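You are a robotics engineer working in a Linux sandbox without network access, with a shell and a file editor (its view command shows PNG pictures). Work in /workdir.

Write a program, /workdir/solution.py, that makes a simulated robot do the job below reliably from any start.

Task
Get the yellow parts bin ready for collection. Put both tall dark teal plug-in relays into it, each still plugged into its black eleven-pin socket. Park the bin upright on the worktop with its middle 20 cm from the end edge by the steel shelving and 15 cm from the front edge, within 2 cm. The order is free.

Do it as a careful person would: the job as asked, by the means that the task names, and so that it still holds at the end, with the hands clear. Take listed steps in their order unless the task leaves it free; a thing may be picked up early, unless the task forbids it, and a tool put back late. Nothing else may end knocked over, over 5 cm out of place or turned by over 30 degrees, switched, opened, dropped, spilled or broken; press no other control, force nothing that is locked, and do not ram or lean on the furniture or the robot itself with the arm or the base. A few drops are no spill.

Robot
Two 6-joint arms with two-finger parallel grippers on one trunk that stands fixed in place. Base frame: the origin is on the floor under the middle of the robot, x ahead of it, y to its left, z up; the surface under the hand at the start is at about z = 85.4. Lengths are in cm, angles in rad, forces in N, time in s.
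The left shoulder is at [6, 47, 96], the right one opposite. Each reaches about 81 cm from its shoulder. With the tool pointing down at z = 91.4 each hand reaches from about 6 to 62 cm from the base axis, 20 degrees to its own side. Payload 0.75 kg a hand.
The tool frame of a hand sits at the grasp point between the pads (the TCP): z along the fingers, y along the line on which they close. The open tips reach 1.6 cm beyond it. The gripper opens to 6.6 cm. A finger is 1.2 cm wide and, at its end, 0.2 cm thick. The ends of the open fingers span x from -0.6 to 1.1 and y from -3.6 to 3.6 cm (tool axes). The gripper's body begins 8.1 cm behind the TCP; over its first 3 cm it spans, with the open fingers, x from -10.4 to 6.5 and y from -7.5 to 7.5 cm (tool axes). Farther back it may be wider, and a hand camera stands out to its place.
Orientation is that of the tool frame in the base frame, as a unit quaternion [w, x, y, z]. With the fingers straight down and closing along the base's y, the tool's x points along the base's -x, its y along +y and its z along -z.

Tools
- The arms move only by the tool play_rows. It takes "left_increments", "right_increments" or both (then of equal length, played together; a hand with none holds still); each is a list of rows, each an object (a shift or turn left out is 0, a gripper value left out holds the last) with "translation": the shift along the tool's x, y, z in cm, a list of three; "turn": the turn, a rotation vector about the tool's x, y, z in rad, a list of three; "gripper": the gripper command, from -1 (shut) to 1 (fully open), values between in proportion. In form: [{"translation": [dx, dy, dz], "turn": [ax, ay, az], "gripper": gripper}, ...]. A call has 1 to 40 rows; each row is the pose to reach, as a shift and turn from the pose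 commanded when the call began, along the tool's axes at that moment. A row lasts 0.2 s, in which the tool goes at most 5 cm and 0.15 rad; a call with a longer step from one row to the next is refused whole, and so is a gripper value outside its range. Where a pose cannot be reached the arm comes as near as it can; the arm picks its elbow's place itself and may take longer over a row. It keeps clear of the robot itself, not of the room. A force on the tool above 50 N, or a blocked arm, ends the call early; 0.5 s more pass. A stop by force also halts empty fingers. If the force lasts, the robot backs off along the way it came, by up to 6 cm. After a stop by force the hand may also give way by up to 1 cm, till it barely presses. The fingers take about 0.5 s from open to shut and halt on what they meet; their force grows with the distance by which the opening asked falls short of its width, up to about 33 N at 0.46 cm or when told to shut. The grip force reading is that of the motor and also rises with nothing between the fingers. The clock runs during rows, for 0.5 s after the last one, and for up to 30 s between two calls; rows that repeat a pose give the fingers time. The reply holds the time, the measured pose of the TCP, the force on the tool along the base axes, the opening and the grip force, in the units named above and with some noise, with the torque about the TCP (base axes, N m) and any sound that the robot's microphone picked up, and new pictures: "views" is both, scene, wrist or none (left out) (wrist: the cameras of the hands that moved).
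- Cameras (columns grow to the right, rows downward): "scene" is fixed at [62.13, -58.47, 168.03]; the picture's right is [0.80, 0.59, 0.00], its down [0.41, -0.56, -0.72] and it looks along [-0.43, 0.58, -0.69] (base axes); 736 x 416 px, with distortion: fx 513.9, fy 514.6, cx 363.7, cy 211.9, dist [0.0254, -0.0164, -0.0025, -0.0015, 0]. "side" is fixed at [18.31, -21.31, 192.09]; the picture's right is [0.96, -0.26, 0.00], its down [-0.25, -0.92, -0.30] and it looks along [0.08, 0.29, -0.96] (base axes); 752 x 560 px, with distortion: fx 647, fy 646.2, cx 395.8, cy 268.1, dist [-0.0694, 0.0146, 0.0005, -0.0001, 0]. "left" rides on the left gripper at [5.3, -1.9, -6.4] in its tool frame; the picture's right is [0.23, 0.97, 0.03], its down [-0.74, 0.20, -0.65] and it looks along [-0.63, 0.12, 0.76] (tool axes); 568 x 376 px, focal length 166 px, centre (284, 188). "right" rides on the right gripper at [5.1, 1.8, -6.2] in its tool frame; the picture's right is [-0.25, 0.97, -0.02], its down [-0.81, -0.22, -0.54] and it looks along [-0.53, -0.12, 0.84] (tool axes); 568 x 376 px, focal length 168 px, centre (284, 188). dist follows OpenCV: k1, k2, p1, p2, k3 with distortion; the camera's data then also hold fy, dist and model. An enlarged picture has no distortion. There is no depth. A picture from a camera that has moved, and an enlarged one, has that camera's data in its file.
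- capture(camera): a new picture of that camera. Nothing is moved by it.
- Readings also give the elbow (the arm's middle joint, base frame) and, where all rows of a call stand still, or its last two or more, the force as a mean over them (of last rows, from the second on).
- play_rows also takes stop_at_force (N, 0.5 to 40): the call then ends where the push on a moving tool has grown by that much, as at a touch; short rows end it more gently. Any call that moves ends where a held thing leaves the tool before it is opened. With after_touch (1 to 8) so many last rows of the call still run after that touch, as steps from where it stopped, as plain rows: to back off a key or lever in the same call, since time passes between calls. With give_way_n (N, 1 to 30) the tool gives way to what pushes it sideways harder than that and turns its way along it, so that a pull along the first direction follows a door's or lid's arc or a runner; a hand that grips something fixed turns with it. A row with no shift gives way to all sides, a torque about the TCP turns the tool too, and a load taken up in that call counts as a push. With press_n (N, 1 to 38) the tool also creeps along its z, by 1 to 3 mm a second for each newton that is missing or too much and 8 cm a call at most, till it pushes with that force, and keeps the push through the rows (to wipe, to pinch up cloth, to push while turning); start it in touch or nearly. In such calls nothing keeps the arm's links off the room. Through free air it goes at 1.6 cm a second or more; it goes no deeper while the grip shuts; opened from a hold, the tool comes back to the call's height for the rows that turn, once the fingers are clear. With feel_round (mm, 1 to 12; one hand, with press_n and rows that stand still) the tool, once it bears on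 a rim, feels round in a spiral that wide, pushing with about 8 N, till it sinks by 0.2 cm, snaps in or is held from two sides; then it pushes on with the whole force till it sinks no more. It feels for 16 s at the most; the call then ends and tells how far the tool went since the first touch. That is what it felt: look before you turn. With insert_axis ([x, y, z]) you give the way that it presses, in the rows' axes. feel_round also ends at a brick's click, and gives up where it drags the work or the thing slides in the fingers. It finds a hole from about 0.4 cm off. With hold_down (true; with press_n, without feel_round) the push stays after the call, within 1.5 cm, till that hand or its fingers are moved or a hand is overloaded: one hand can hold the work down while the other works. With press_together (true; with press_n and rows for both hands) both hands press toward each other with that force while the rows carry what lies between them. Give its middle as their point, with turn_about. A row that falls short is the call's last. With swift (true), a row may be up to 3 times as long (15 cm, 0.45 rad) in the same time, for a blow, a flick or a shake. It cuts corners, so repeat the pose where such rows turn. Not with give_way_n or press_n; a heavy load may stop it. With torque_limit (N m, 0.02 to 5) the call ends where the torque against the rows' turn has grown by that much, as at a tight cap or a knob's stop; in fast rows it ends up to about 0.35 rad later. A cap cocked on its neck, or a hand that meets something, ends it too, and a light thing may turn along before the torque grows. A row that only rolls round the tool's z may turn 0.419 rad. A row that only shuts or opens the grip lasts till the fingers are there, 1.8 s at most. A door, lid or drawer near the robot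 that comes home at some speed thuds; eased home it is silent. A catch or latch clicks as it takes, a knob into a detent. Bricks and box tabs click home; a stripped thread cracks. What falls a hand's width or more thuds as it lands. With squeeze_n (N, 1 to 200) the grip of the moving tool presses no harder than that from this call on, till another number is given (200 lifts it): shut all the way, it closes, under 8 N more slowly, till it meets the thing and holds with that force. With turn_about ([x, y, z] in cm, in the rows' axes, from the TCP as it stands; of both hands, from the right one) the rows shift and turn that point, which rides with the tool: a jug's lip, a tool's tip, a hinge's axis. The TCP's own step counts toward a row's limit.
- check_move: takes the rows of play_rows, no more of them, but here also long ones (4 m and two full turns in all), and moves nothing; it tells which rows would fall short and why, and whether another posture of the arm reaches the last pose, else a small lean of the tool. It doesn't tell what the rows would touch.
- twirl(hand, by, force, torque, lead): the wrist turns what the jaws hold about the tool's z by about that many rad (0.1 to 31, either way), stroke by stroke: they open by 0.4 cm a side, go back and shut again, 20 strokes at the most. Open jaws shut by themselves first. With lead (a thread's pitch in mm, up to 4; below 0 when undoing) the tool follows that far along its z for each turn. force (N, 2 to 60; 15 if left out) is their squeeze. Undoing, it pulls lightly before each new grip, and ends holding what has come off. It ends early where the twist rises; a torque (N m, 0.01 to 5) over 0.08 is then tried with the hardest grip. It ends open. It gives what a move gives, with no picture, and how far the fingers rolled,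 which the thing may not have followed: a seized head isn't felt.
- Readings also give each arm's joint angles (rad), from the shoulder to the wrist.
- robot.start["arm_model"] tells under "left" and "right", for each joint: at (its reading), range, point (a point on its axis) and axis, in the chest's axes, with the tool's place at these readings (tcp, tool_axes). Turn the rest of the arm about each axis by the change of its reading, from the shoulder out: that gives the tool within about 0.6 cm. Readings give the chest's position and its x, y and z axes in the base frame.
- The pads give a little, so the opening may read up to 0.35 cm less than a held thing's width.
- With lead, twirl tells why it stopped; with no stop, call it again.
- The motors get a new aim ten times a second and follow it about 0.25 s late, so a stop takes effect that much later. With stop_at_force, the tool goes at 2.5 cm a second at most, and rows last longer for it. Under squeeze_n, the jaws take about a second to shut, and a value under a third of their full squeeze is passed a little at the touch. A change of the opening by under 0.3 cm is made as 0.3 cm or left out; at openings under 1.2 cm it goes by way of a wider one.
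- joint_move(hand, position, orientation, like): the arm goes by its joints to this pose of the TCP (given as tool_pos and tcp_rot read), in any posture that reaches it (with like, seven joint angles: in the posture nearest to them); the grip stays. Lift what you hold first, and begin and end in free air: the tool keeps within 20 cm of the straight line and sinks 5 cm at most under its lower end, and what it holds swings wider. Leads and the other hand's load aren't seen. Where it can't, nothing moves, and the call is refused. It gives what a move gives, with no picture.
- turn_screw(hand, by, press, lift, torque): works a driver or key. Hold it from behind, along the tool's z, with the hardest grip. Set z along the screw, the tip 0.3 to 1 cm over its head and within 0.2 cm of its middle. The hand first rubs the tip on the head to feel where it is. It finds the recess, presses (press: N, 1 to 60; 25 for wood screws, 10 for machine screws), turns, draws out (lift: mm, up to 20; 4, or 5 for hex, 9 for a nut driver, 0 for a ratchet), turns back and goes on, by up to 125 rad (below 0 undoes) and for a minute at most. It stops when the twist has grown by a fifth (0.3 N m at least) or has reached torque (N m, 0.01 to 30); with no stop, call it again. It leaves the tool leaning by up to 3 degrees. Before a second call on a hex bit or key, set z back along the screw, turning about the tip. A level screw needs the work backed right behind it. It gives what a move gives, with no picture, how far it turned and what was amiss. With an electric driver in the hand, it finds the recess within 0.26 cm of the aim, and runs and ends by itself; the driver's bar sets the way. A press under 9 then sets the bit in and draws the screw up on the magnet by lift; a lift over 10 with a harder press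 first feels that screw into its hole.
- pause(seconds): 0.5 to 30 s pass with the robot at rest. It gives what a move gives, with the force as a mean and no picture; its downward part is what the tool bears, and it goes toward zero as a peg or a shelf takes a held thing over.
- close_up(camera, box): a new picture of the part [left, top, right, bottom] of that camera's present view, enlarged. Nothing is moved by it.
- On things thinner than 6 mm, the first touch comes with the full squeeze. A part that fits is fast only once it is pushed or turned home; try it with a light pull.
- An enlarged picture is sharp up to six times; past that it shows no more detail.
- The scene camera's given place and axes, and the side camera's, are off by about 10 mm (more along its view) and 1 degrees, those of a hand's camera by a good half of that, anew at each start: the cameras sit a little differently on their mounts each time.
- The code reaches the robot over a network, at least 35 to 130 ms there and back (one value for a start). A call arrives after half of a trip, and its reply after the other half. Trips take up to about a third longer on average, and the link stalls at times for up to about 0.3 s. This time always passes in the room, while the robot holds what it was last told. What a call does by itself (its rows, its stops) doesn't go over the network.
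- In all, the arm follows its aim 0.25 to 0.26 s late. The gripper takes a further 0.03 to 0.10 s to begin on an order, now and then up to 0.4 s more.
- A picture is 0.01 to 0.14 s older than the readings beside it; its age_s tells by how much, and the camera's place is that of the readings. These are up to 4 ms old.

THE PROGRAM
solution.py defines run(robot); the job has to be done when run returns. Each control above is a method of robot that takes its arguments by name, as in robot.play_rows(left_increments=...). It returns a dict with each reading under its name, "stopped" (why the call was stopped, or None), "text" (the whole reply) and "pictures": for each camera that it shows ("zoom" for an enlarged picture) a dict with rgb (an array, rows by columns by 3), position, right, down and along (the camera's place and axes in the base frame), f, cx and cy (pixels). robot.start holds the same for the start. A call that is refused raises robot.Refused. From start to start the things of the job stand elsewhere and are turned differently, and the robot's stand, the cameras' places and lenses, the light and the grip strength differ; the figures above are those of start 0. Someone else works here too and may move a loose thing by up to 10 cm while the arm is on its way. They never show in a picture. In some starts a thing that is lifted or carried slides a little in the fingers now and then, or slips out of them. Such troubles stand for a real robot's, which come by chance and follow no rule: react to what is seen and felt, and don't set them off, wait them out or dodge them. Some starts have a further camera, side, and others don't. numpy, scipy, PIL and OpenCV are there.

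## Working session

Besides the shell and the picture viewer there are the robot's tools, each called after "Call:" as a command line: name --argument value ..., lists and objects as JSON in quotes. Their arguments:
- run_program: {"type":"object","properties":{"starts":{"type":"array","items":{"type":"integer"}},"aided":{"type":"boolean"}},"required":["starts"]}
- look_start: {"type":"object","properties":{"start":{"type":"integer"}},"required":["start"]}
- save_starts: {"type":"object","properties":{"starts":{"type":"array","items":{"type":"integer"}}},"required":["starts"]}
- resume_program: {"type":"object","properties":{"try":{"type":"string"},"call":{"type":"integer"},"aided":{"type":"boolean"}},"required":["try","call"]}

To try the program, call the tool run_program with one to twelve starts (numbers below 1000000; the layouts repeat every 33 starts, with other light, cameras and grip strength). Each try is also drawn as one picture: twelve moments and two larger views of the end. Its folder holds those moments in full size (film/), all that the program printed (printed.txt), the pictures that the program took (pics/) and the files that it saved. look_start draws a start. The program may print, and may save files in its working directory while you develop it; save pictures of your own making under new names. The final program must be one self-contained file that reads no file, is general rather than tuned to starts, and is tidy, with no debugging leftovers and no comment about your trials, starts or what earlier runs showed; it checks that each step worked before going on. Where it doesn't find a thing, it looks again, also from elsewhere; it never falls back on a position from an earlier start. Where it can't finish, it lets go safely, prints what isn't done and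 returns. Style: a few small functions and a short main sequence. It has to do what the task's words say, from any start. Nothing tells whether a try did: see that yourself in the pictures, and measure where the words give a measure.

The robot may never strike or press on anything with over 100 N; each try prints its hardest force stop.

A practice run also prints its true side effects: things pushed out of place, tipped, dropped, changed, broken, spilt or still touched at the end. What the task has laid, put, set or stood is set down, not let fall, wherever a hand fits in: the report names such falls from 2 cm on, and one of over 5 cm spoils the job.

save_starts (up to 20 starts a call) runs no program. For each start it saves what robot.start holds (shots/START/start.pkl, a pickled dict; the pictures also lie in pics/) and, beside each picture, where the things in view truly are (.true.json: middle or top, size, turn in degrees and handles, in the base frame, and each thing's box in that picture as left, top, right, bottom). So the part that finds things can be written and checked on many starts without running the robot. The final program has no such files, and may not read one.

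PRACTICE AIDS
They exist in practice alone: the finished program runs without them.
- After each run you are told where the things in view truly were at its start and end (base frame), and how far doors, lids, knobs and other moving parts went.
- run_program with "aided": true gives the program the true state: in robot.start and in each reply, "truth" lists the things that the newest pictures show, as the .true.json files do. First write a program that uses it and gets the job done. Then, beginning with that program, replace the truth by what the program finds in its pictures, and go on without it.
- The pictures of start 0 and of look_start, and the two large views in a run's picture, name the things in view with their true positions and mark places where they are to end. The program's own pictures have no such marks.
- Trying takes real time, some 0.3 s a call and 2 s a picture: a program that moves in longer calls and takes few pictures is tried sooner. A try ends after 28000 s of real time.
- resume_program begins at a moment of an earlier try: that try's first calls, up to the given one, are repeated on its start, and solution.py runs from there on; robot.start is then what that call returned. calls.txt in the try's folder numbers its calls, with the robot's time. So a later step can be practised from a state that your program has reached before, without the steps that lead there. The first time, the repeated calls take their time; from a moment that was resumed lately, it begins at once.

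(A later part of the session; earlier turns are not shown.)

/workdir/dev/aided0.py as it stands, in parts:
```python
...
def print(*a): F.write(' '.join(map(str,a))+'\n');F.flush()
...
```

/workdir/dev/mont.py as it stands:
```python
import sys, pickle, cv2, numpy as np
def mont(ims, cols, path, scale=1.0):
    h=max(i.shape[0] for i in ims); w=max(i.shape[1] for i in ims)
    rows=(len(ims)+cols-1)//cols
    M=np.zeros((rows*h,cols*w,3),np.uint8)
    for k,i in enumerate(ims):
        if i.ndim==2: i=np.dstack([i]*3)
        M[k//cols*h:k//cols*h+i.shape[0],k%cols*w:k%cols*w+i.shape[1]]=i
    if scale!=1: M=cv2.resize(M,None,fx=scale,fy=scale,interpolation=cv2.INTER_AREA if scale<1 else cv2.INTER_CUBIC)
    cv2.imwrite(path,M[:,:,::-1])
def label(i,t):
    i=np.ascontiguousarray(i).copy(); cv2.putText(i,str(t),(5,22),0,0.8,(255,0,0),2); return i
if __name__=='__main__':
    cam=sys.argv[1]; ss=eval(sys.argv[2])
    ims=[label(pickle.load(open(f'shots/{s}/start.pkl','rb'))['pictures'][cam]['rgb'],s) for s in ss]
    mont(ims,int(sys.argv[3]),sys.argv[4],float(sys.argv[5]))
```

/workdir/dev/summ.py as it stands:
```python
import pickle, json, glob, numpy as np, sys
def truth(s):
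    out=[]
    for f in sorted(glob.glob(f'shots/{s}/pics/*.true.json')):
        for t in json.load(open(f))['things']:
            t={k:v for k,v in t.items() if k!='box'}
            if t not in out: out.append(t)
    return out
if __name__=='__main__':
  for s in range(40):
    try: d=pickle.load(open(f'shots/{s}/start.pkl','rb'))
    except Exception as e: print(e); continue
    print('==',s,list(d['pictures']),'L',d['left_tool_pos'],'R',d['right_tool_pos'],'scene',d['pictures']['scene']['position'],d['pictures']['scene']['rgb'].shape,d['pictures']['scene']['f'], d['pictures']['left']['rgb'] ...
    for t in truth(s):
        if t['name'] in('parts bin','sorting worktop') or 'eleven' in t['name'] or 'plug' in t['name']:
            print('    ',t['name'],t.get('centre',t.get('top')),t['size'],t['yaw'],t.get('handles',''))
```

View /workdir/dev/a.png

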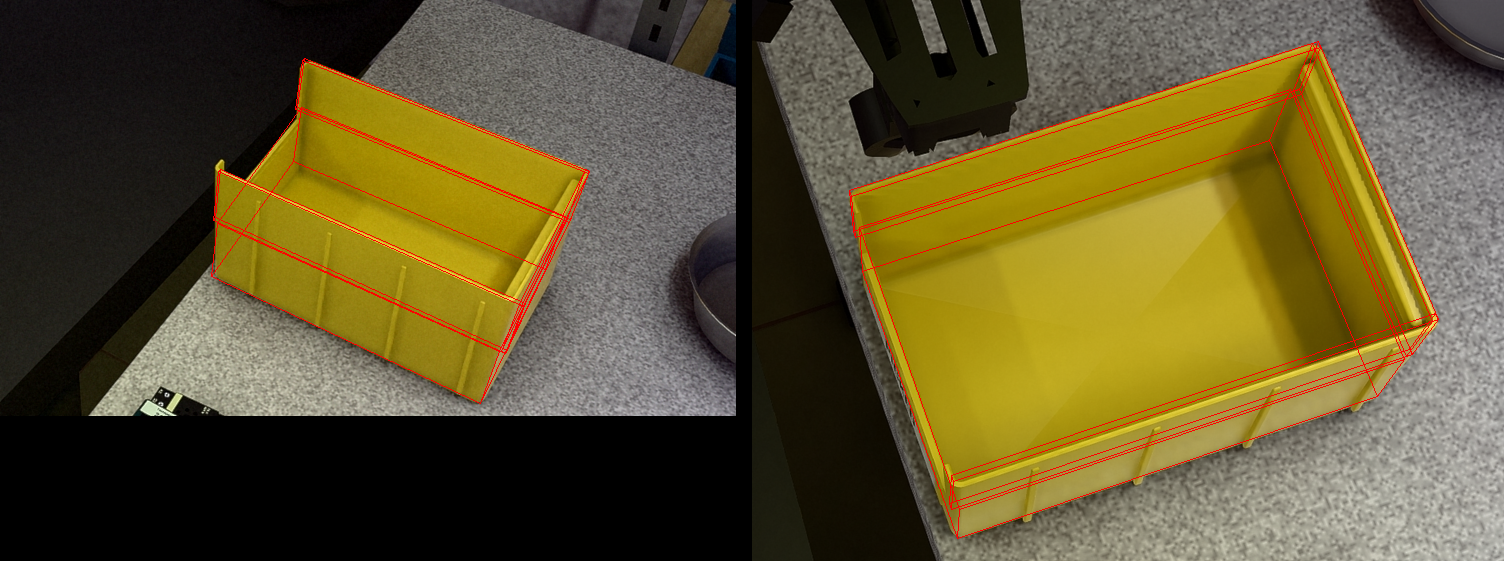

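```bash
cd /workdir && cat > dev/g2.py <<'E'
import sys; sys.path.insert(0,'dev')
from summ import *
from mont import *
def proj(p,X):
    d=(X-p['position'])@np.array([p['right'],p['down'],p['along']]).T
    return d[...,:2]/np.maximum(d[...,2:],1e-3)*p['f']+[p['cx']-.5,p['cy']-.5]
ims=[]
for s in range(24):
    p=pickle.load(open(f'shots/{s}/start.pkl','rb'))['pictures']['left']
    x,y=np.meshgrid(np.arange(5,75,.25),np.arange(70,-15,-.25))
    uv=proj(p,np.dstack([x,y,x*0+85])).astype(np.float32)
    ims.append(label(cv2.remap(p['rgb'],uv,None,1),s))
mont(ims,6,'dev/a.png')
E
python3 dev/g2.py
```

```text
(no output)
```

View /workdir/dev/a.png

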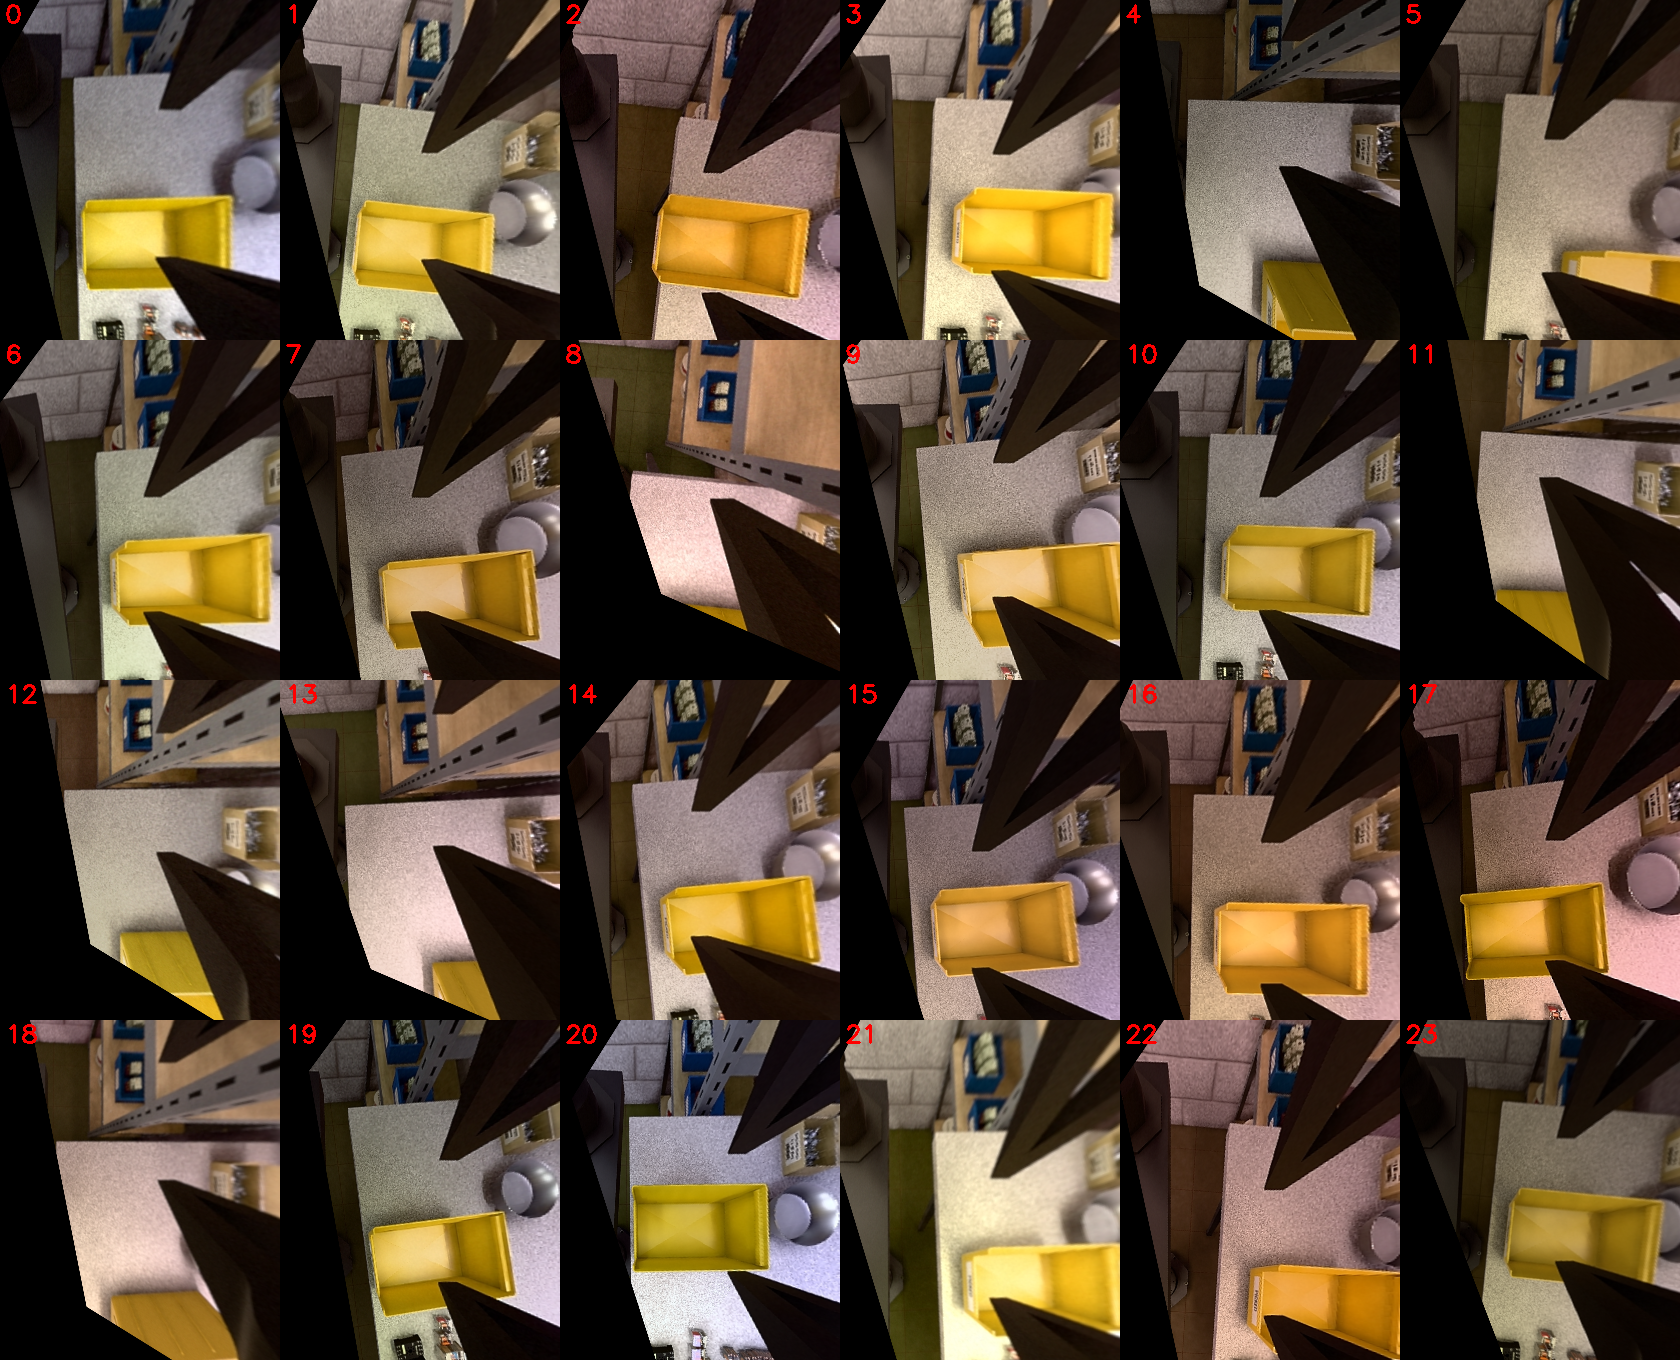

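```bash
cd /workdir && cat > dev/vis.py <<'E'
import cv2
import numpy as np
from scipy import ndimage
from scipy.optimize import least_squares
from scipy.spatial.transform import Rotation as Rot

UP = np.array([0.0, 0.0, 1.0])
TOP_Z = 85.2
BIN_HALF, BIN_HEIGHT = np.array([11.75, 7.4]), 12.5
BIN_BOXES = [([-11.5, -7.3, 0], [11.5, 7.3, 7]), ([11.4, -7.4, 7], [11.7, 7.4, 12.5]),
             ([-11.7, 7.1, 7], [11.6, 7.4, 12.5]), ([-11.7, -7.4, 7], [11.6, -7.1, 12.5])]
BIN_HULL = [([-11.7, -7.4, 0], [11.7, 7.4, 12.5])]


class Pose:
    """A place and a turn about the vertical."""

    def __init__(self, at, yaw):
        self.at, self.yaw = np.array(at, float), float(yaw)
        cos, sin = np.cos(yaw), np.sin(yaw)
        self.axes = np.array([[cos, sin, 0], [-sin, cos, 0], [0, 0, 1]])

    def point(self, *local):
        return self.at + np.array(local) @ self.axes

    def local(self, points):
        return (points - self.at) @ self.axes.T


class View:
    """A picture with its camera."""

    def __init__(self, picture):
        self.rgb = np.asarray(picture["rgb"], np.float32)
        self.at = np.array(picture["position"], float)
        self.axes = np.array([picture[name] for name in ("right", "down", "along")], float)
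        self.f, self.centre = picture["f"], np.array([picture["cx"], picture["cy"]]) - 0.5

    def rays(self, pixels):
        rays = np.c_[(pixels - self.centre) / self.f, np.ones(len(pixels))] @ self.axes
        return rays / np.linalg.norm(rays, axis=1, keepdims=True)

    def pixels(self, points):
        seen = (points - self.at) @ self.axes.T
        return seen[..., :2] / np.maximum(seen[..., 2:], 0.1) * self.f + self.centre

    def sample(self, image, points, outside=0.0):
        where = np.clip(self.pixels(points), -9, 9999).astype(np.float32)
        return cv2.remap(image, where, None, cv2.INTER_LINEAR, borderValue=(outside,) * 4)


def miss(origin, rays, boxes):
    """How far each ray passes outside a shape made of boxes; negative where it hits."""
    i, j = [1, 2, 0], [2, 0, 1]
    size, gaps = np.abs(rays) + 1e-9, []
    for low, high in np.array(boxes, float):
        half = (high - low) / 2
        gap = np.abs(np.cross(origin - (low + high) / 2, rays)) - half[i] * size[:, j] - half[j] * size[:, i]
        gaps.append((gap / np.hypot(size[:, i], size[:, j])).max(-1))
    return np.min(gaps, axis=0)


def grid(xs, ys, z):
    return np.stack(np.broadcast_arrays(xs[:, None], ys[None, :], z), axis=-1).astype(float)


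def yellow_outline(view):
    """The outline and mask of the largest yellow patch."""
    rgb = cv2.GaussianBlur(view.rgb, (0, 0), 0.8)
    yellow = rgb[..., :2].min(-1) - rgb[..., 2]
    mask = (yellow > max(45, 0.42 * np.percentile(yellow, 99.5))).astype(np.uint8)
    mask = cv2.morphologyEx(mask, cv2.MORPH_OPEN, np.ones((3, 3), np.uint8))
    outlines = cv2.findContours(mask, cv2.RETR_EXTERNAL, cv2.CHAIN_APPROX_NONE)[0]
    outline = max(outlines, key=cv2.contourArea, default=None)
    if outline is None or cv2.contourArea(outline) < 1500:
        return None
    dark = (rgb[..., 1] < 0.4 * np.median(rgb[mask > 0, 1]))
    hidden = ndimage.binary_dilation(dark, iterations=4, border_value=1)
    outline = outline[:, 0]
    return outline, ~hidden[outline[:, 1], outline[:, 0]], mask > 0, hidden


def rough_bin(view, mask, hidden, z):
    rows, cols = np.nonzero(~hidden[::12, ::12])
    rays, yellow = view.rays(12 * np.c_[cols, rows]), mask[::12, ::12][rows, cols]
    middle = rays[yellow].mean(0)
    middle = view.at + middle * (z + 7 - view.at[2]) / middle[2]
    best = Pose([*middle[:2], z], 0)
    for step, turn in ((3, 0.3), (0.8, 0.05)):
        steps = np.arange(-4, 5)
        places = best.at + grid(steps * step, steps * step, 0).reshape(-1, 3)
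        found = []
        for yaw in best.yaw + turn * steps:
            axes = Pose(UP, yaw).axes
            gap = miss(((view.at - places) @ axes.T)[:, None], rays @ axes.T, BIN_HULL)
            wrong = np.clip(np.where(yellow, gap, -gap), 0, 2).sum(1)
            found.append((wrong.min(), yaw, places[wrong.argmin()]))
        _, yaw, at = min(found, key=lambda f: f[0])
        best = Pose(at, yaw)
    return best


def edge_points(view, frame, across, along):
    """Points on the straight edge, roughly along the frame's y, beyond which the worktop begins."""
    across, along = np.arange(*across, 0.2), np.arange(*along, 0.4)
    points = frame.at + grid(across, along, 0) @ frame.axes
    grey = np.log(view.sample(view.rgb.min(-1), points, np.nan) + 20)
    step = np.nan_to_num(ndimage.gaussian_filter(grey, (1.5, 1), order=(1, 0), truncate=2.5))
    columns, best = np.arange(len(along)), (0, None)
    for slope in np.arange(-0.5, 0.5, 0.01):
        rows = np.arange(len(across))[:, None] + np.round(slope * (columns - columns.mean())).astype(int)
        rows = np.clip(rows, 3, len(across) - 4)
        strength = np.clip(step[rows, columns], 0, 0.15).sum(1)
        best = max(best, (strength.max(), rows[strength.argmax()]), key=lambda b: b[0])
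    rows = best[1] + step[best[1] + np.arange(-3, 4)[:, None], columns].argmax(0) - 3
    return points[rows, columns][(step[rows, columns] > 0.06) & (np.abs(rows - best[1]) < 3)]


def find_edges(view):
    front = edge_points(view, Pose([0, 0, TOP_Z], 0), (10, 45), (-12, 36))
    slope, offset = np.polyfit(front[:, 1], front[:, 0], 1)
    frame = Pose([offset, 0, TOP_Z], -np.arctan(slope) - np.pi / 2)
    end = edge_points(view, frame, (-66, -26), (0.5, 22))
    corner = frame.point(np.median(frame.local(end)[:, 0]), 0, 0)
    return Pose(corner, frame.yaw + np.pi / 2), front - view.at, end - view.at


def fit_all(view, dbg=None):
    outline, clear, mask, hidden = yellow_outline(view)
    bench, front, end = find_edges(view)
    box = rough_bin(view, mask, hidden, TOP_Z)

    def errors(x, rays):
        turn = Rot.from_rotvec(x[:3]).as_matrix().T
        box, bench = Pose([x[4], x[5], x[3]], x[6]), Pose([x[7], x[8], x[3]], x[9])
        parts = [miss(box.local(view.at), rays @ turn @ box.axes.T, BIN_BOXES)]
        eye = bench.local(view.at)
        for axis, edge in enumerate((front, end)):
            edge = edge @ turn @ bench.axes.T
            parts.append(eye[axis] - edge[:, axis] * eye[2] / edge[:, 2])
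        return np.concatenate(parts + [x[:3] * 3, [(x[3] - TOP_Z) * 0.1]])

    x = np.r_[0, 0, 0, TOP_Z, box.at[:2], box.yaw, bench.at[:2], bench.yaw]
    x = least_squares(errors, x, args=(view.rays(outline[clear]),), loss="soft_l1", f_scale=0.3, x_scale="jac").x
    inner = ((outline > 2) & (outline < np.array(mask.shape[::-1]) - 3)).all(1)
    fit = least_squares(errors, x, args=(view.rays(outline[inner]),), loss="cauchy", f_scale=0.15, x_scale="jac")
    x = fit.x
    if dbg is not None: dbg.update(outline=outline, clear=clear, front=front, end=end, fun=fit.fun, x=x, inner=inner)
    return Pose([x[7], x[8], x[3]], x[9]), Pose([x[4], x[5], x[3]], x[6])
E
cat > dev/common.py <<'E'
import sys; sys.path.insert(0,'dev'); sys.path.insert(0,'.')
from summ import *
from mont import *
np.set_printoptions(precision=2,suppress=True,linewidth=200)
def true_bench(T):
    w=[t for t in T if t['name']=='sorting worktop'][0]
    S=[t['centre'] for t in T if t['name']=='eleven-pin relay socket']
    d=np.mean(S,0)[:2]-w['top'][:2]
    a=np.arctan2(d[1],d[0])-np.radians(160.6)
    U=np.array([np.cos(a),np.sin(a),0]);V=np.array([-U[1],U[0],0])
    return np.array(w['top'])-30.1*U+75.25*V,a
def true_bin(T):
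    b=[t for t in T if t['name']=='parts bin'][0]
    return np.array(b['centre'])-[0,0,6.27],np.radians(b['yaw']+90)
E
cat > dev/t1.py <<'E'
from common import *
from vis import *
import time
ims=[]
for s in range(40):
    D=pickle.load(open(f'shots/{s}/start.pkl','rb'))
    if D['left_tool_pos'][1]>30: continue
    v=View(D['pictures']['left']);T=truth(s);tb=Pose(*true_bench(T));tB=Pose(*true_bin(T))
    d={};t=time.time();bench,box=fit_all(v,d)
    print(s,'rot',np.degrees(d['x'][:3]),'corner',bench.at-tb.at,'%.1f'%np.degrees(bench.yaw-tb.yaw),'bin',(box.at-tB.at)[:2],'REL',(bench.local(box.at)-tb.local(tB.at))[:2],len(d['front']),len(d['end']),'in %.2f t %.1f'%((abs(d['fun'])<.3).mean(),time.time()-t))
    im=v.rgb.astype(np.uint8)
    for P,c in((d['outline'],(255,0,0)),(d['outline'][d['clear']],(0,0,255)),(v.pixels(d['front']+v.at),(0,255,0)),(v.pixels(d['end']+v.at),(255,0,255))):
        for p in P: cv2.circle(im,tuple(np.round(p).astype(int)),1,c,-1)
    ims.append(label(im,s))
mont(ims[:12],3,'dev/a.png')
E
python3 dev/t1.py
```

```text
0 rot [1.1  1.58 0.  ] corner [0.59 3.9  0.4 ] -1.8 bin [0.11 1.12] REL [ 0.68 -2.36] 120 54 in 0.84 t 0.2
1 rot [ 3.82 -1.2   0.02] corner [ 2.56  1.36 -0.5 ] -4.0 bin [ 0.44 -0.19] REL [ 0.62 -0.75] 104 45 in 0.79 t 0.2
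2 rot [-2.01 -0.42 -0.  ] corner [ 0.02 -2.85 -0.45] -0.5 bin [ 0.76 -1.8 ] REL [0.87 1.2 ] 75 23 in 0.87 t 0.2
3 rot [ 0.03 -0.82 -0.  ] corner [-0.37 -0.56 -0.04] 2.0 bin [1.72 0.25] REL [0.83 0.32] 120 49 in 0.80 t 0.2
5 rot [0.34 1.08 0.  ] corner [ 0.45  2.69 -1.19] -0.9 bin [ 2.41 -0.2 ] REL [ 2.92 -2.23] 120 30 in 0.71 t 0.2
6 rot [-2.05  1.73  0.  ] corner [-3.83 -0.74 -0.83] 7.2 bin [1.31 0.88] REL [ 0.99 -0.08] 111 40 in 0.78 t 0.2
7 rot [-0.01  2.73 -0.  ] corner [-1.48  0.08 -1.95] 1.4 bin [ 0.32 -0.29] REL [ 0.88 -0.95] 115 52 in 0.68 t 0.2
9 rot [1.63 3.04 0.01] corner [-1.15 -1.63 -0.43] -1.3 bin [-1.18 -2.38] REL [ 0.68 -0.3 ] 120 53 in 0.71 t 0.2
10 rot [-2.03  0.41  0.  ] corner [ 0.68 -2.22 -1.  ] -0.2 bin [ 1.17 -1.3 ] REL [0.6  1.01] 120 41 in 0.87 t 0.2
14 rot [ 0.43  0.24 -0.  ] corner [-1.51  1.42 -1.83] 0.6 bin [1.34 0.78] REL [ 2.42 -1.05] 120 42 in 0.69 t 0.2
15 rot [ 8.66 -0.67  0.06] corner [-1.13  8.66  0.05] -0.5 bin [-0.06  3.31] REL [ 0.99 -5.26] 106 50 in 0.80 t 0.3
16 rot [ 4.34 -0.44  0.01] corner [-0.82  4.09  0.56] 1.5 bin [0.55 1.54] REL [ 0.48 -2.96] 120 51 in 0.76 t 0.2
17 rot [-0.82  3.7  -0.01] corner [-0.7  -1.26 -0.71] 1.2 bin [-0.34 -0.59] REL [-0.34  0.47] 68 54 in 0.91 t 0.2
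19 rot [ 4.74 -3.05  0.03] corner [-1.67  4.79 -0.27] 1.9 bin [0.39 2.4 ] REL [ 0.43 -3.03] 120 54 in 0.84 t 0.2
20 rot [-0.01 -0.4  -0.  ] corner [ 1.92 -0.35 -0.44] -2.8 bin [ 0.29 -0.72] REL [-0.23  0.32] 69 54 in 1.00 t 0.2
21 rot [ 2.02 -2.52 -0.01] corner [-0.92  0.49  0.27] 0.8 bin [0.91 0.78] REL [1.3  0.01] 119 47 in 0.79 t 0.2
22 rot [ 0.27 -1.35  0.02] corner [-0.68  1.43 -0.19] 0.1 bin [0.38 0.31] REL [ 1.08 -1.07] 120 29 in 0.78 t 0.2
23 rot [-2.11 -1.05 -0.  ] corner [ 3.01 -0.67  0.21] -3.0 bin [ 1.65 -0.93] REL [0.27 0.46] 85 39 in 0.71 t 0.3
24 rot [-2.18  2.65 -0.  ] corner [ 1.97 -2.48 -0.69] -3.1 bin [ 0.62 -2.4 ] REL [0.18 0.95] 102 30 in 0.87 t 0.2
25 rot [-0.97  1.53 -0.  ] corner [-2.28 -0.66 -1.35] 1.8 bin [-0.19 -0.34] REL [ 0.88 -0.16] 114 36 in 0.74 t 0.2
26 rot [ 0.36 -4.34 -0.01] corner [ 1.35 -1.25  0.42] -2.1 bin [ 0.77 -1.05] REL [0.74 0.84] 118 48 in 0.82 t 0.2
27 rot [-0.52 -0.53  0.  ] corner [-0.03 -0.49  0.3 ] -1.3 bin [ 0.67 -1.1 ] REL [ 1.53 -0.12] 120 25 in 0.84 t 0.2
28 rot [ 1.85 -5.66 -0.04] corner [-1.35  1.22  2.09] 3.4 bin [1.36 1.48] REL [ 0.78 -0.43] 85 34 in 0.79 t 0.2
29 rot [-0.19 -0.28 -0.  ] corner [ 0.43 -0.77  0.13] 0.3 bin [ 1.34 -0.33] REL [0.67 0.38] 120 54 in 0.77 t 0.2
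30 rot [ 0.32 -2.03 -0.  ] corner [2.44 1.96 1.21] -2.5 bin [ 1.27 -0.29] REL [ 0.57 -1.47] 120 54 in 0.82 t 0.2
32 rot [-5.23 -2.13 -0.04] corner [ 3.43 -2.63  0.28] -4.5 bin [ 0.77 -2.55] REL [0.56 1.42] 100 54 in 0.76 t 0.2
33 rot [-1.13  0.75  0.  ] corner [ 0.51  0.67 -0.57] -1.1 bin [-0.23 -0.2 ] REL [-0.   -0.59] 107 54 in 0.86 t 0.2
34 rot [ 4.1  -0.76  0.01] corner [ 3.13  1.98 -0.59] -4.6 bin [ 0.59 -0.37] REL [ 0.71 -1.43] 120 52 in 0.83 t 0.2
36 rot [ 2.92  0.48 -0.01] corner [-0.52  3.61 -1.89] 2.3 bin [1.58 1.58] REL [ 0.8  -2.59] 100 47 in 0.66 t 0.2
37 rot [ 1.96  0.79 -0.  ] corner [ 1.1   1.44 -1.42] -2.0 bin [ 0.1  -1.37] REL [ 0.63 -1.7 ] 120 54 in 0.76 t 0.2
38 rot [ 0.62 -3.15 -0.01] corner [ 1.21 -0.19  2.26] 0.2 bin [ 3.13 -0.1 ] REL [1.77 0.13] 120 27 in 0.69 t 0.2
39 rot [-2.23  1.74  0.  ] corner [-3.4  -1.24 -0.05] 6.9 bin [1.65 0.81] REL [1.08 0.43] 97 38 in 0.74 t 0.2
```

View /workdir/dev/a.png

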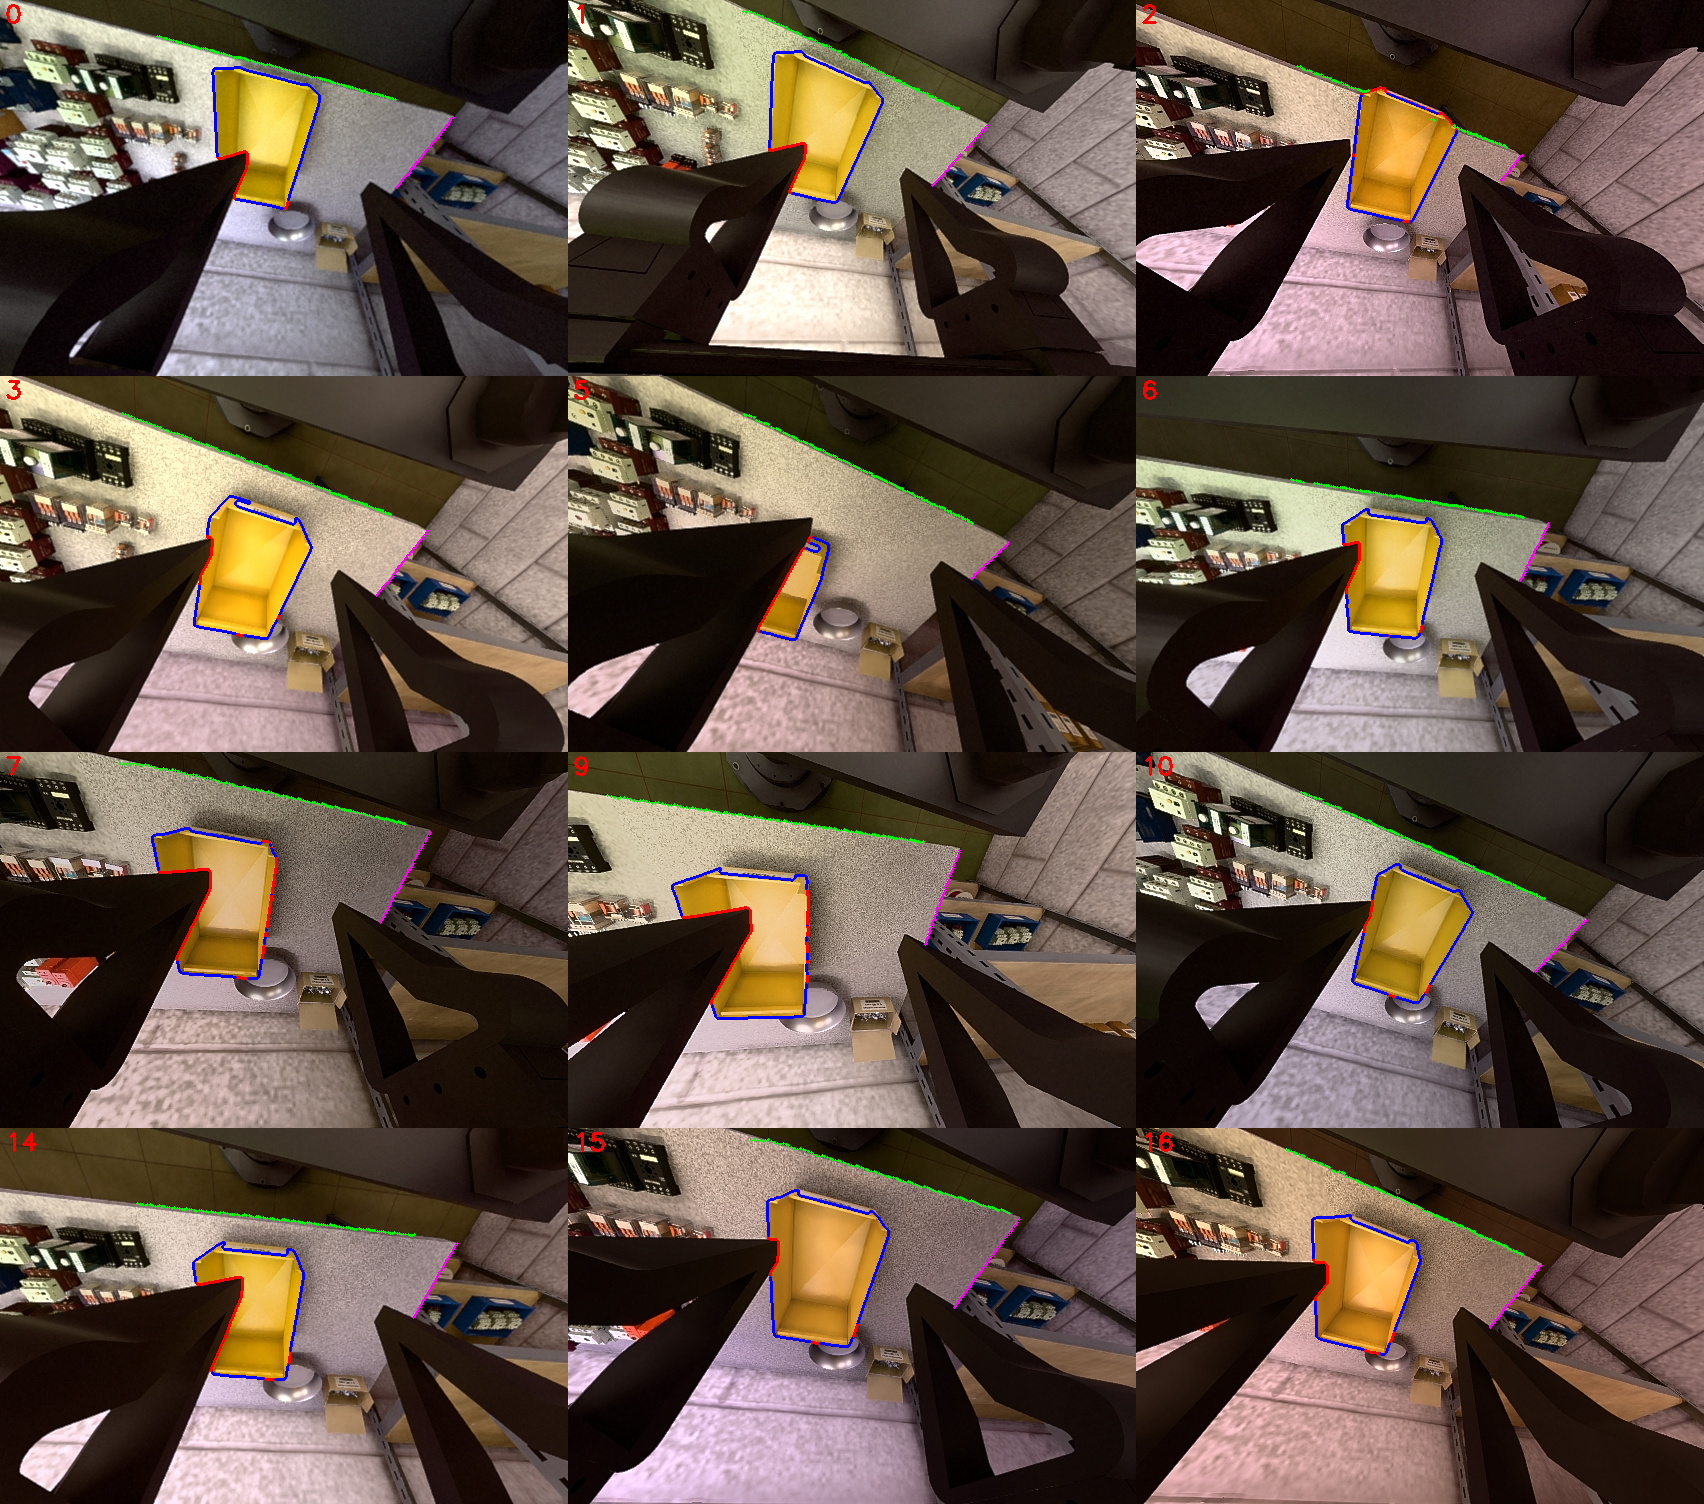

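```bash
cd /workdir && cat > dev/t2.py <<'E'
from common import *
from vis import *
def rot(q): return Rot.from_quat([q[1],q[2],q[3],q[0]])
ims=[]
for s in range(10):
  D=pickle.load(open(f'shots/{s}/start.pkl','rb'))
  for h in('left','right'):
    v=View(D['pictures'][h]);R=rot(D[h+'_tcp_rot']);p=np.array(D[h+'_tool_pos'])
    P=np.array([[x,y,z] for y in(-3.3,3.3) for x,z in((-.6,0),(-.6,1.6),(1.1,1.6),(1.1,0))])
    uv=v.pixels(R.apply(P)+p);c=uv.mean(0).astype(int)-[110,60]
    im=cv2.resize((255*(v.rgb/255)**.6).astype(np.uint8)[c[1]:c[1]+130,c[0]:c[0]+220],None,fx=2,fy=2)
    for k in(0,4): cv2.polylines(im,[((uv[k:k+4]-c)*2).astype(np.int32)],False,(255,0,0))
    ims.append(label(im,f'{s}{h[0]}'))
mont(ims,4,'dev/a.png')
E
python3 dev/t2.py
```

```text
(no output)
```

View /workdir/dev/a.png

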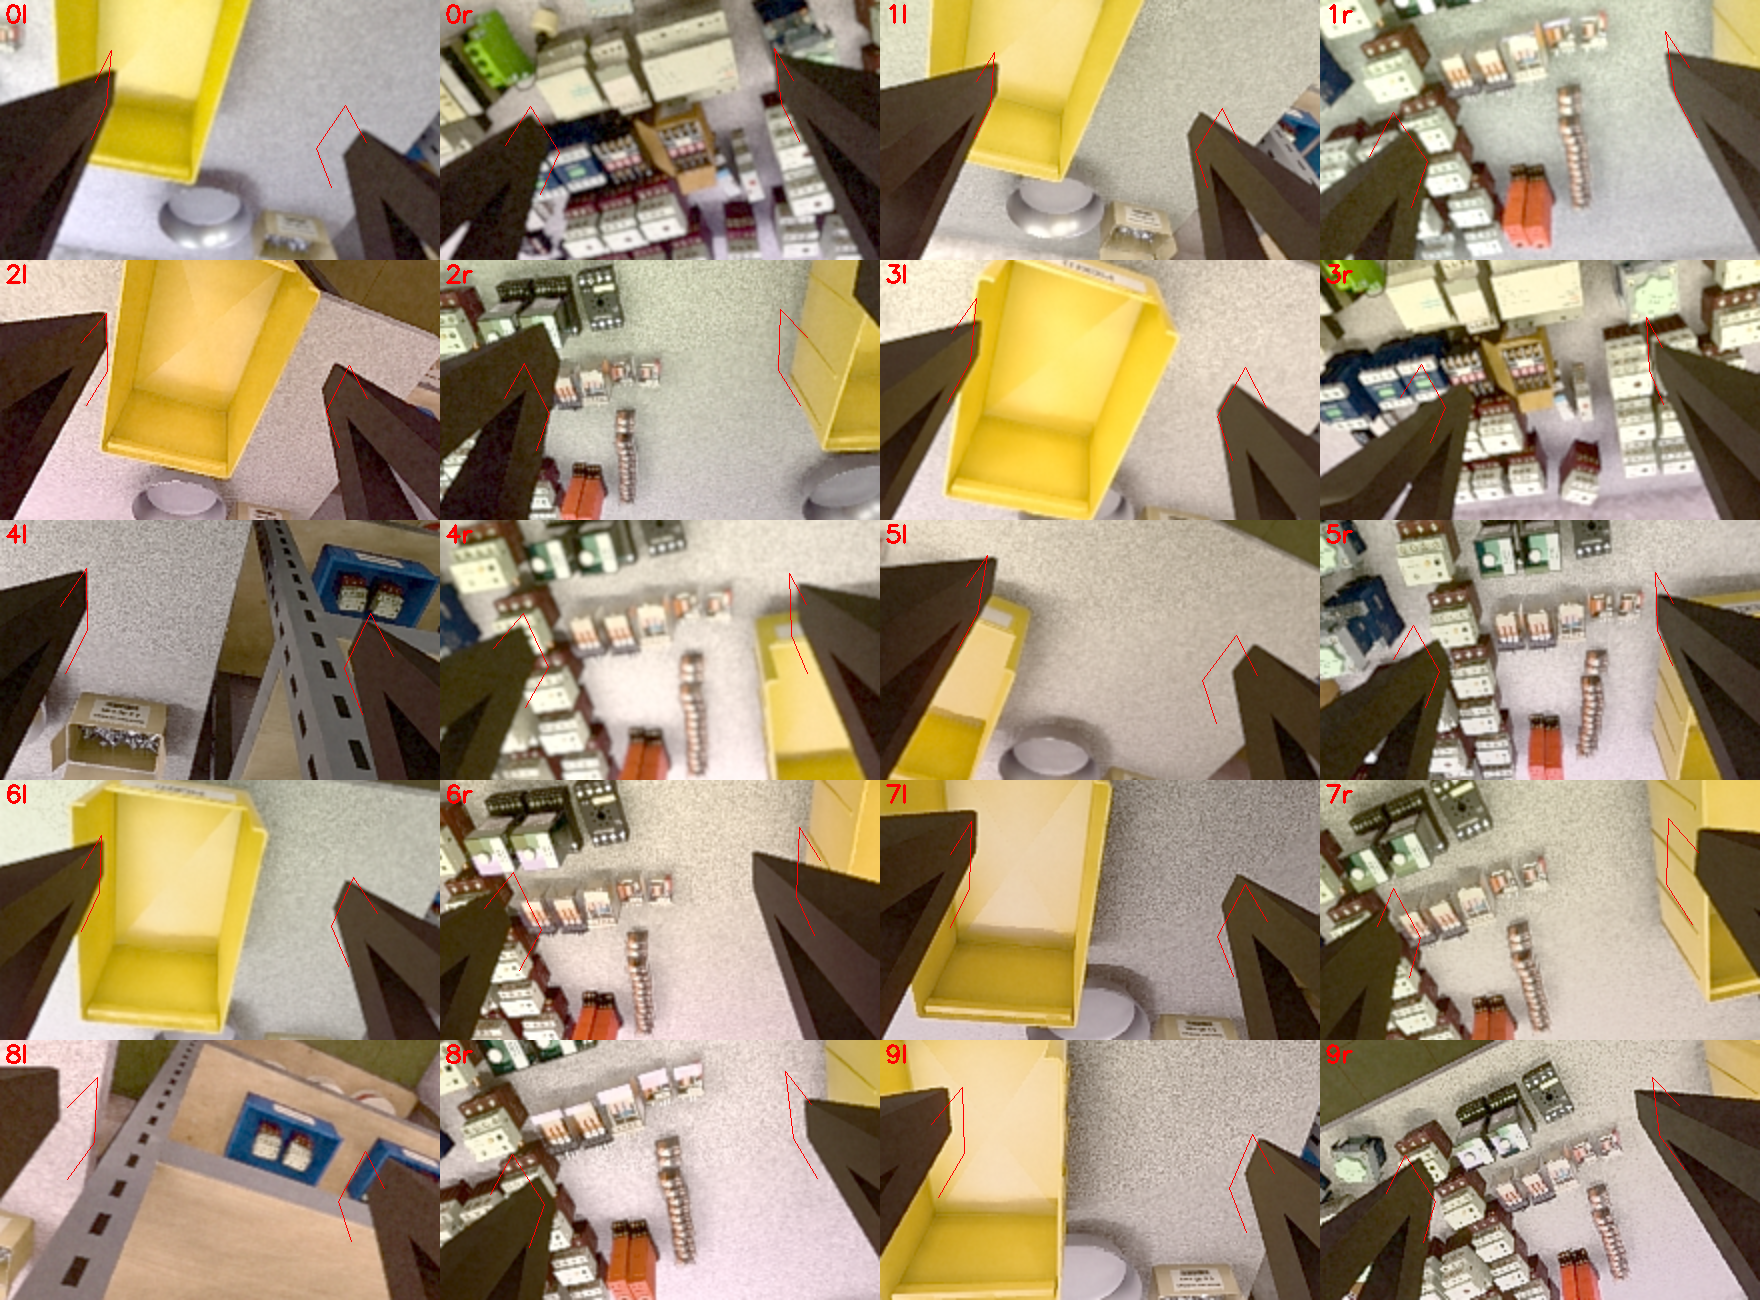

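```bash
cd /workdir && cat > dev/t3.py <<'E'
from common import *
from vis import *
L=pickle.load(open('runs/003_start0/log.pkl','rb'))
v=View(L[2]['pictures']['zoom'])
g=np.arange(-8,8,.02);P=Pose([32.5,-19.3,93.5],np.radians(3.1))
im=v.sample(v.rgb,P.at+grid(g,g,0)@P.axes)
m=(im.min(-1)>140).astype(np.uint8)
for c in cv2.findContours(m,cv2.RETR_LIST,1)[0]:
    if 1200<cv2.contourArea(c)<15000:
        (x,y),(w,h),a=cv2.minAreaRect(c);print('u %.2f v %.2f size %.2f %.2f a %.1f fill %.2f'%(g[0]+y*.02,g[0]+x*.02,w*.02,h*.02,a,cv2.contourArea(c)/w/h))
ims=[]
for s in(1,7,10):
    L=[r for r in pickle.load(open(f'runs/006_start{s}/log.pkl','rb')) if r['pictures']]
    for k in (15,16,25,46,47,49):
        k=min(k,len(L)-1)
        ims.append(label(list(L[k]['pictures'].values())[0]['rgb'],f'{s}:{k}'))
    ims[-1]=label(list(L[-1]['pictures'].values())[0]['rgb'],f'{s}:{len(L)-1}')
mont(ims,6,'dev/a.png',.56)
E
python3 dev/t3.py
```

```text
u 7.41 v -0.08 size 1.20 1.95 a 88.1 fill 0.91
u 6.96 v 3.54 size 2.52 2.04 a -0.0 fill 0.60
u 4.18 v -0.84 size 0.92 1.68 a 90.0 fill 0.36
u 3.86 v -2.85 size 0.98 1.55 a 66.8 fill 0.34
u 0.06 v 0.94 size 0.88 0.88 a 90.0 fill 0.79
u -0.01 v -3.19 size 0.90 0.88 a 21.8 fill 0.77
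u 0.00 v 2.49 size 2.96 0.94 a 90.0 fill 0.97
u -0.06 v -1.62 size 2.96 0.92 a 90.0 fill 0.99
u -2.66 v 6.54 size 0.44 1.91 a 86.0 fill 0.92
u -6.38 v -3.47 size 1.50 0.63 a 36.1 fill 0.57
u -7.22 v -2.94 size 1.75 1.46 a 19.5 fill 0.35
u -7.05 v 0.77 size 1.88 6.13 a 88.8 fill 0.45
u -7.29 v 6.20 size 1.64 3.62 a 83.5 fill 0.40
```

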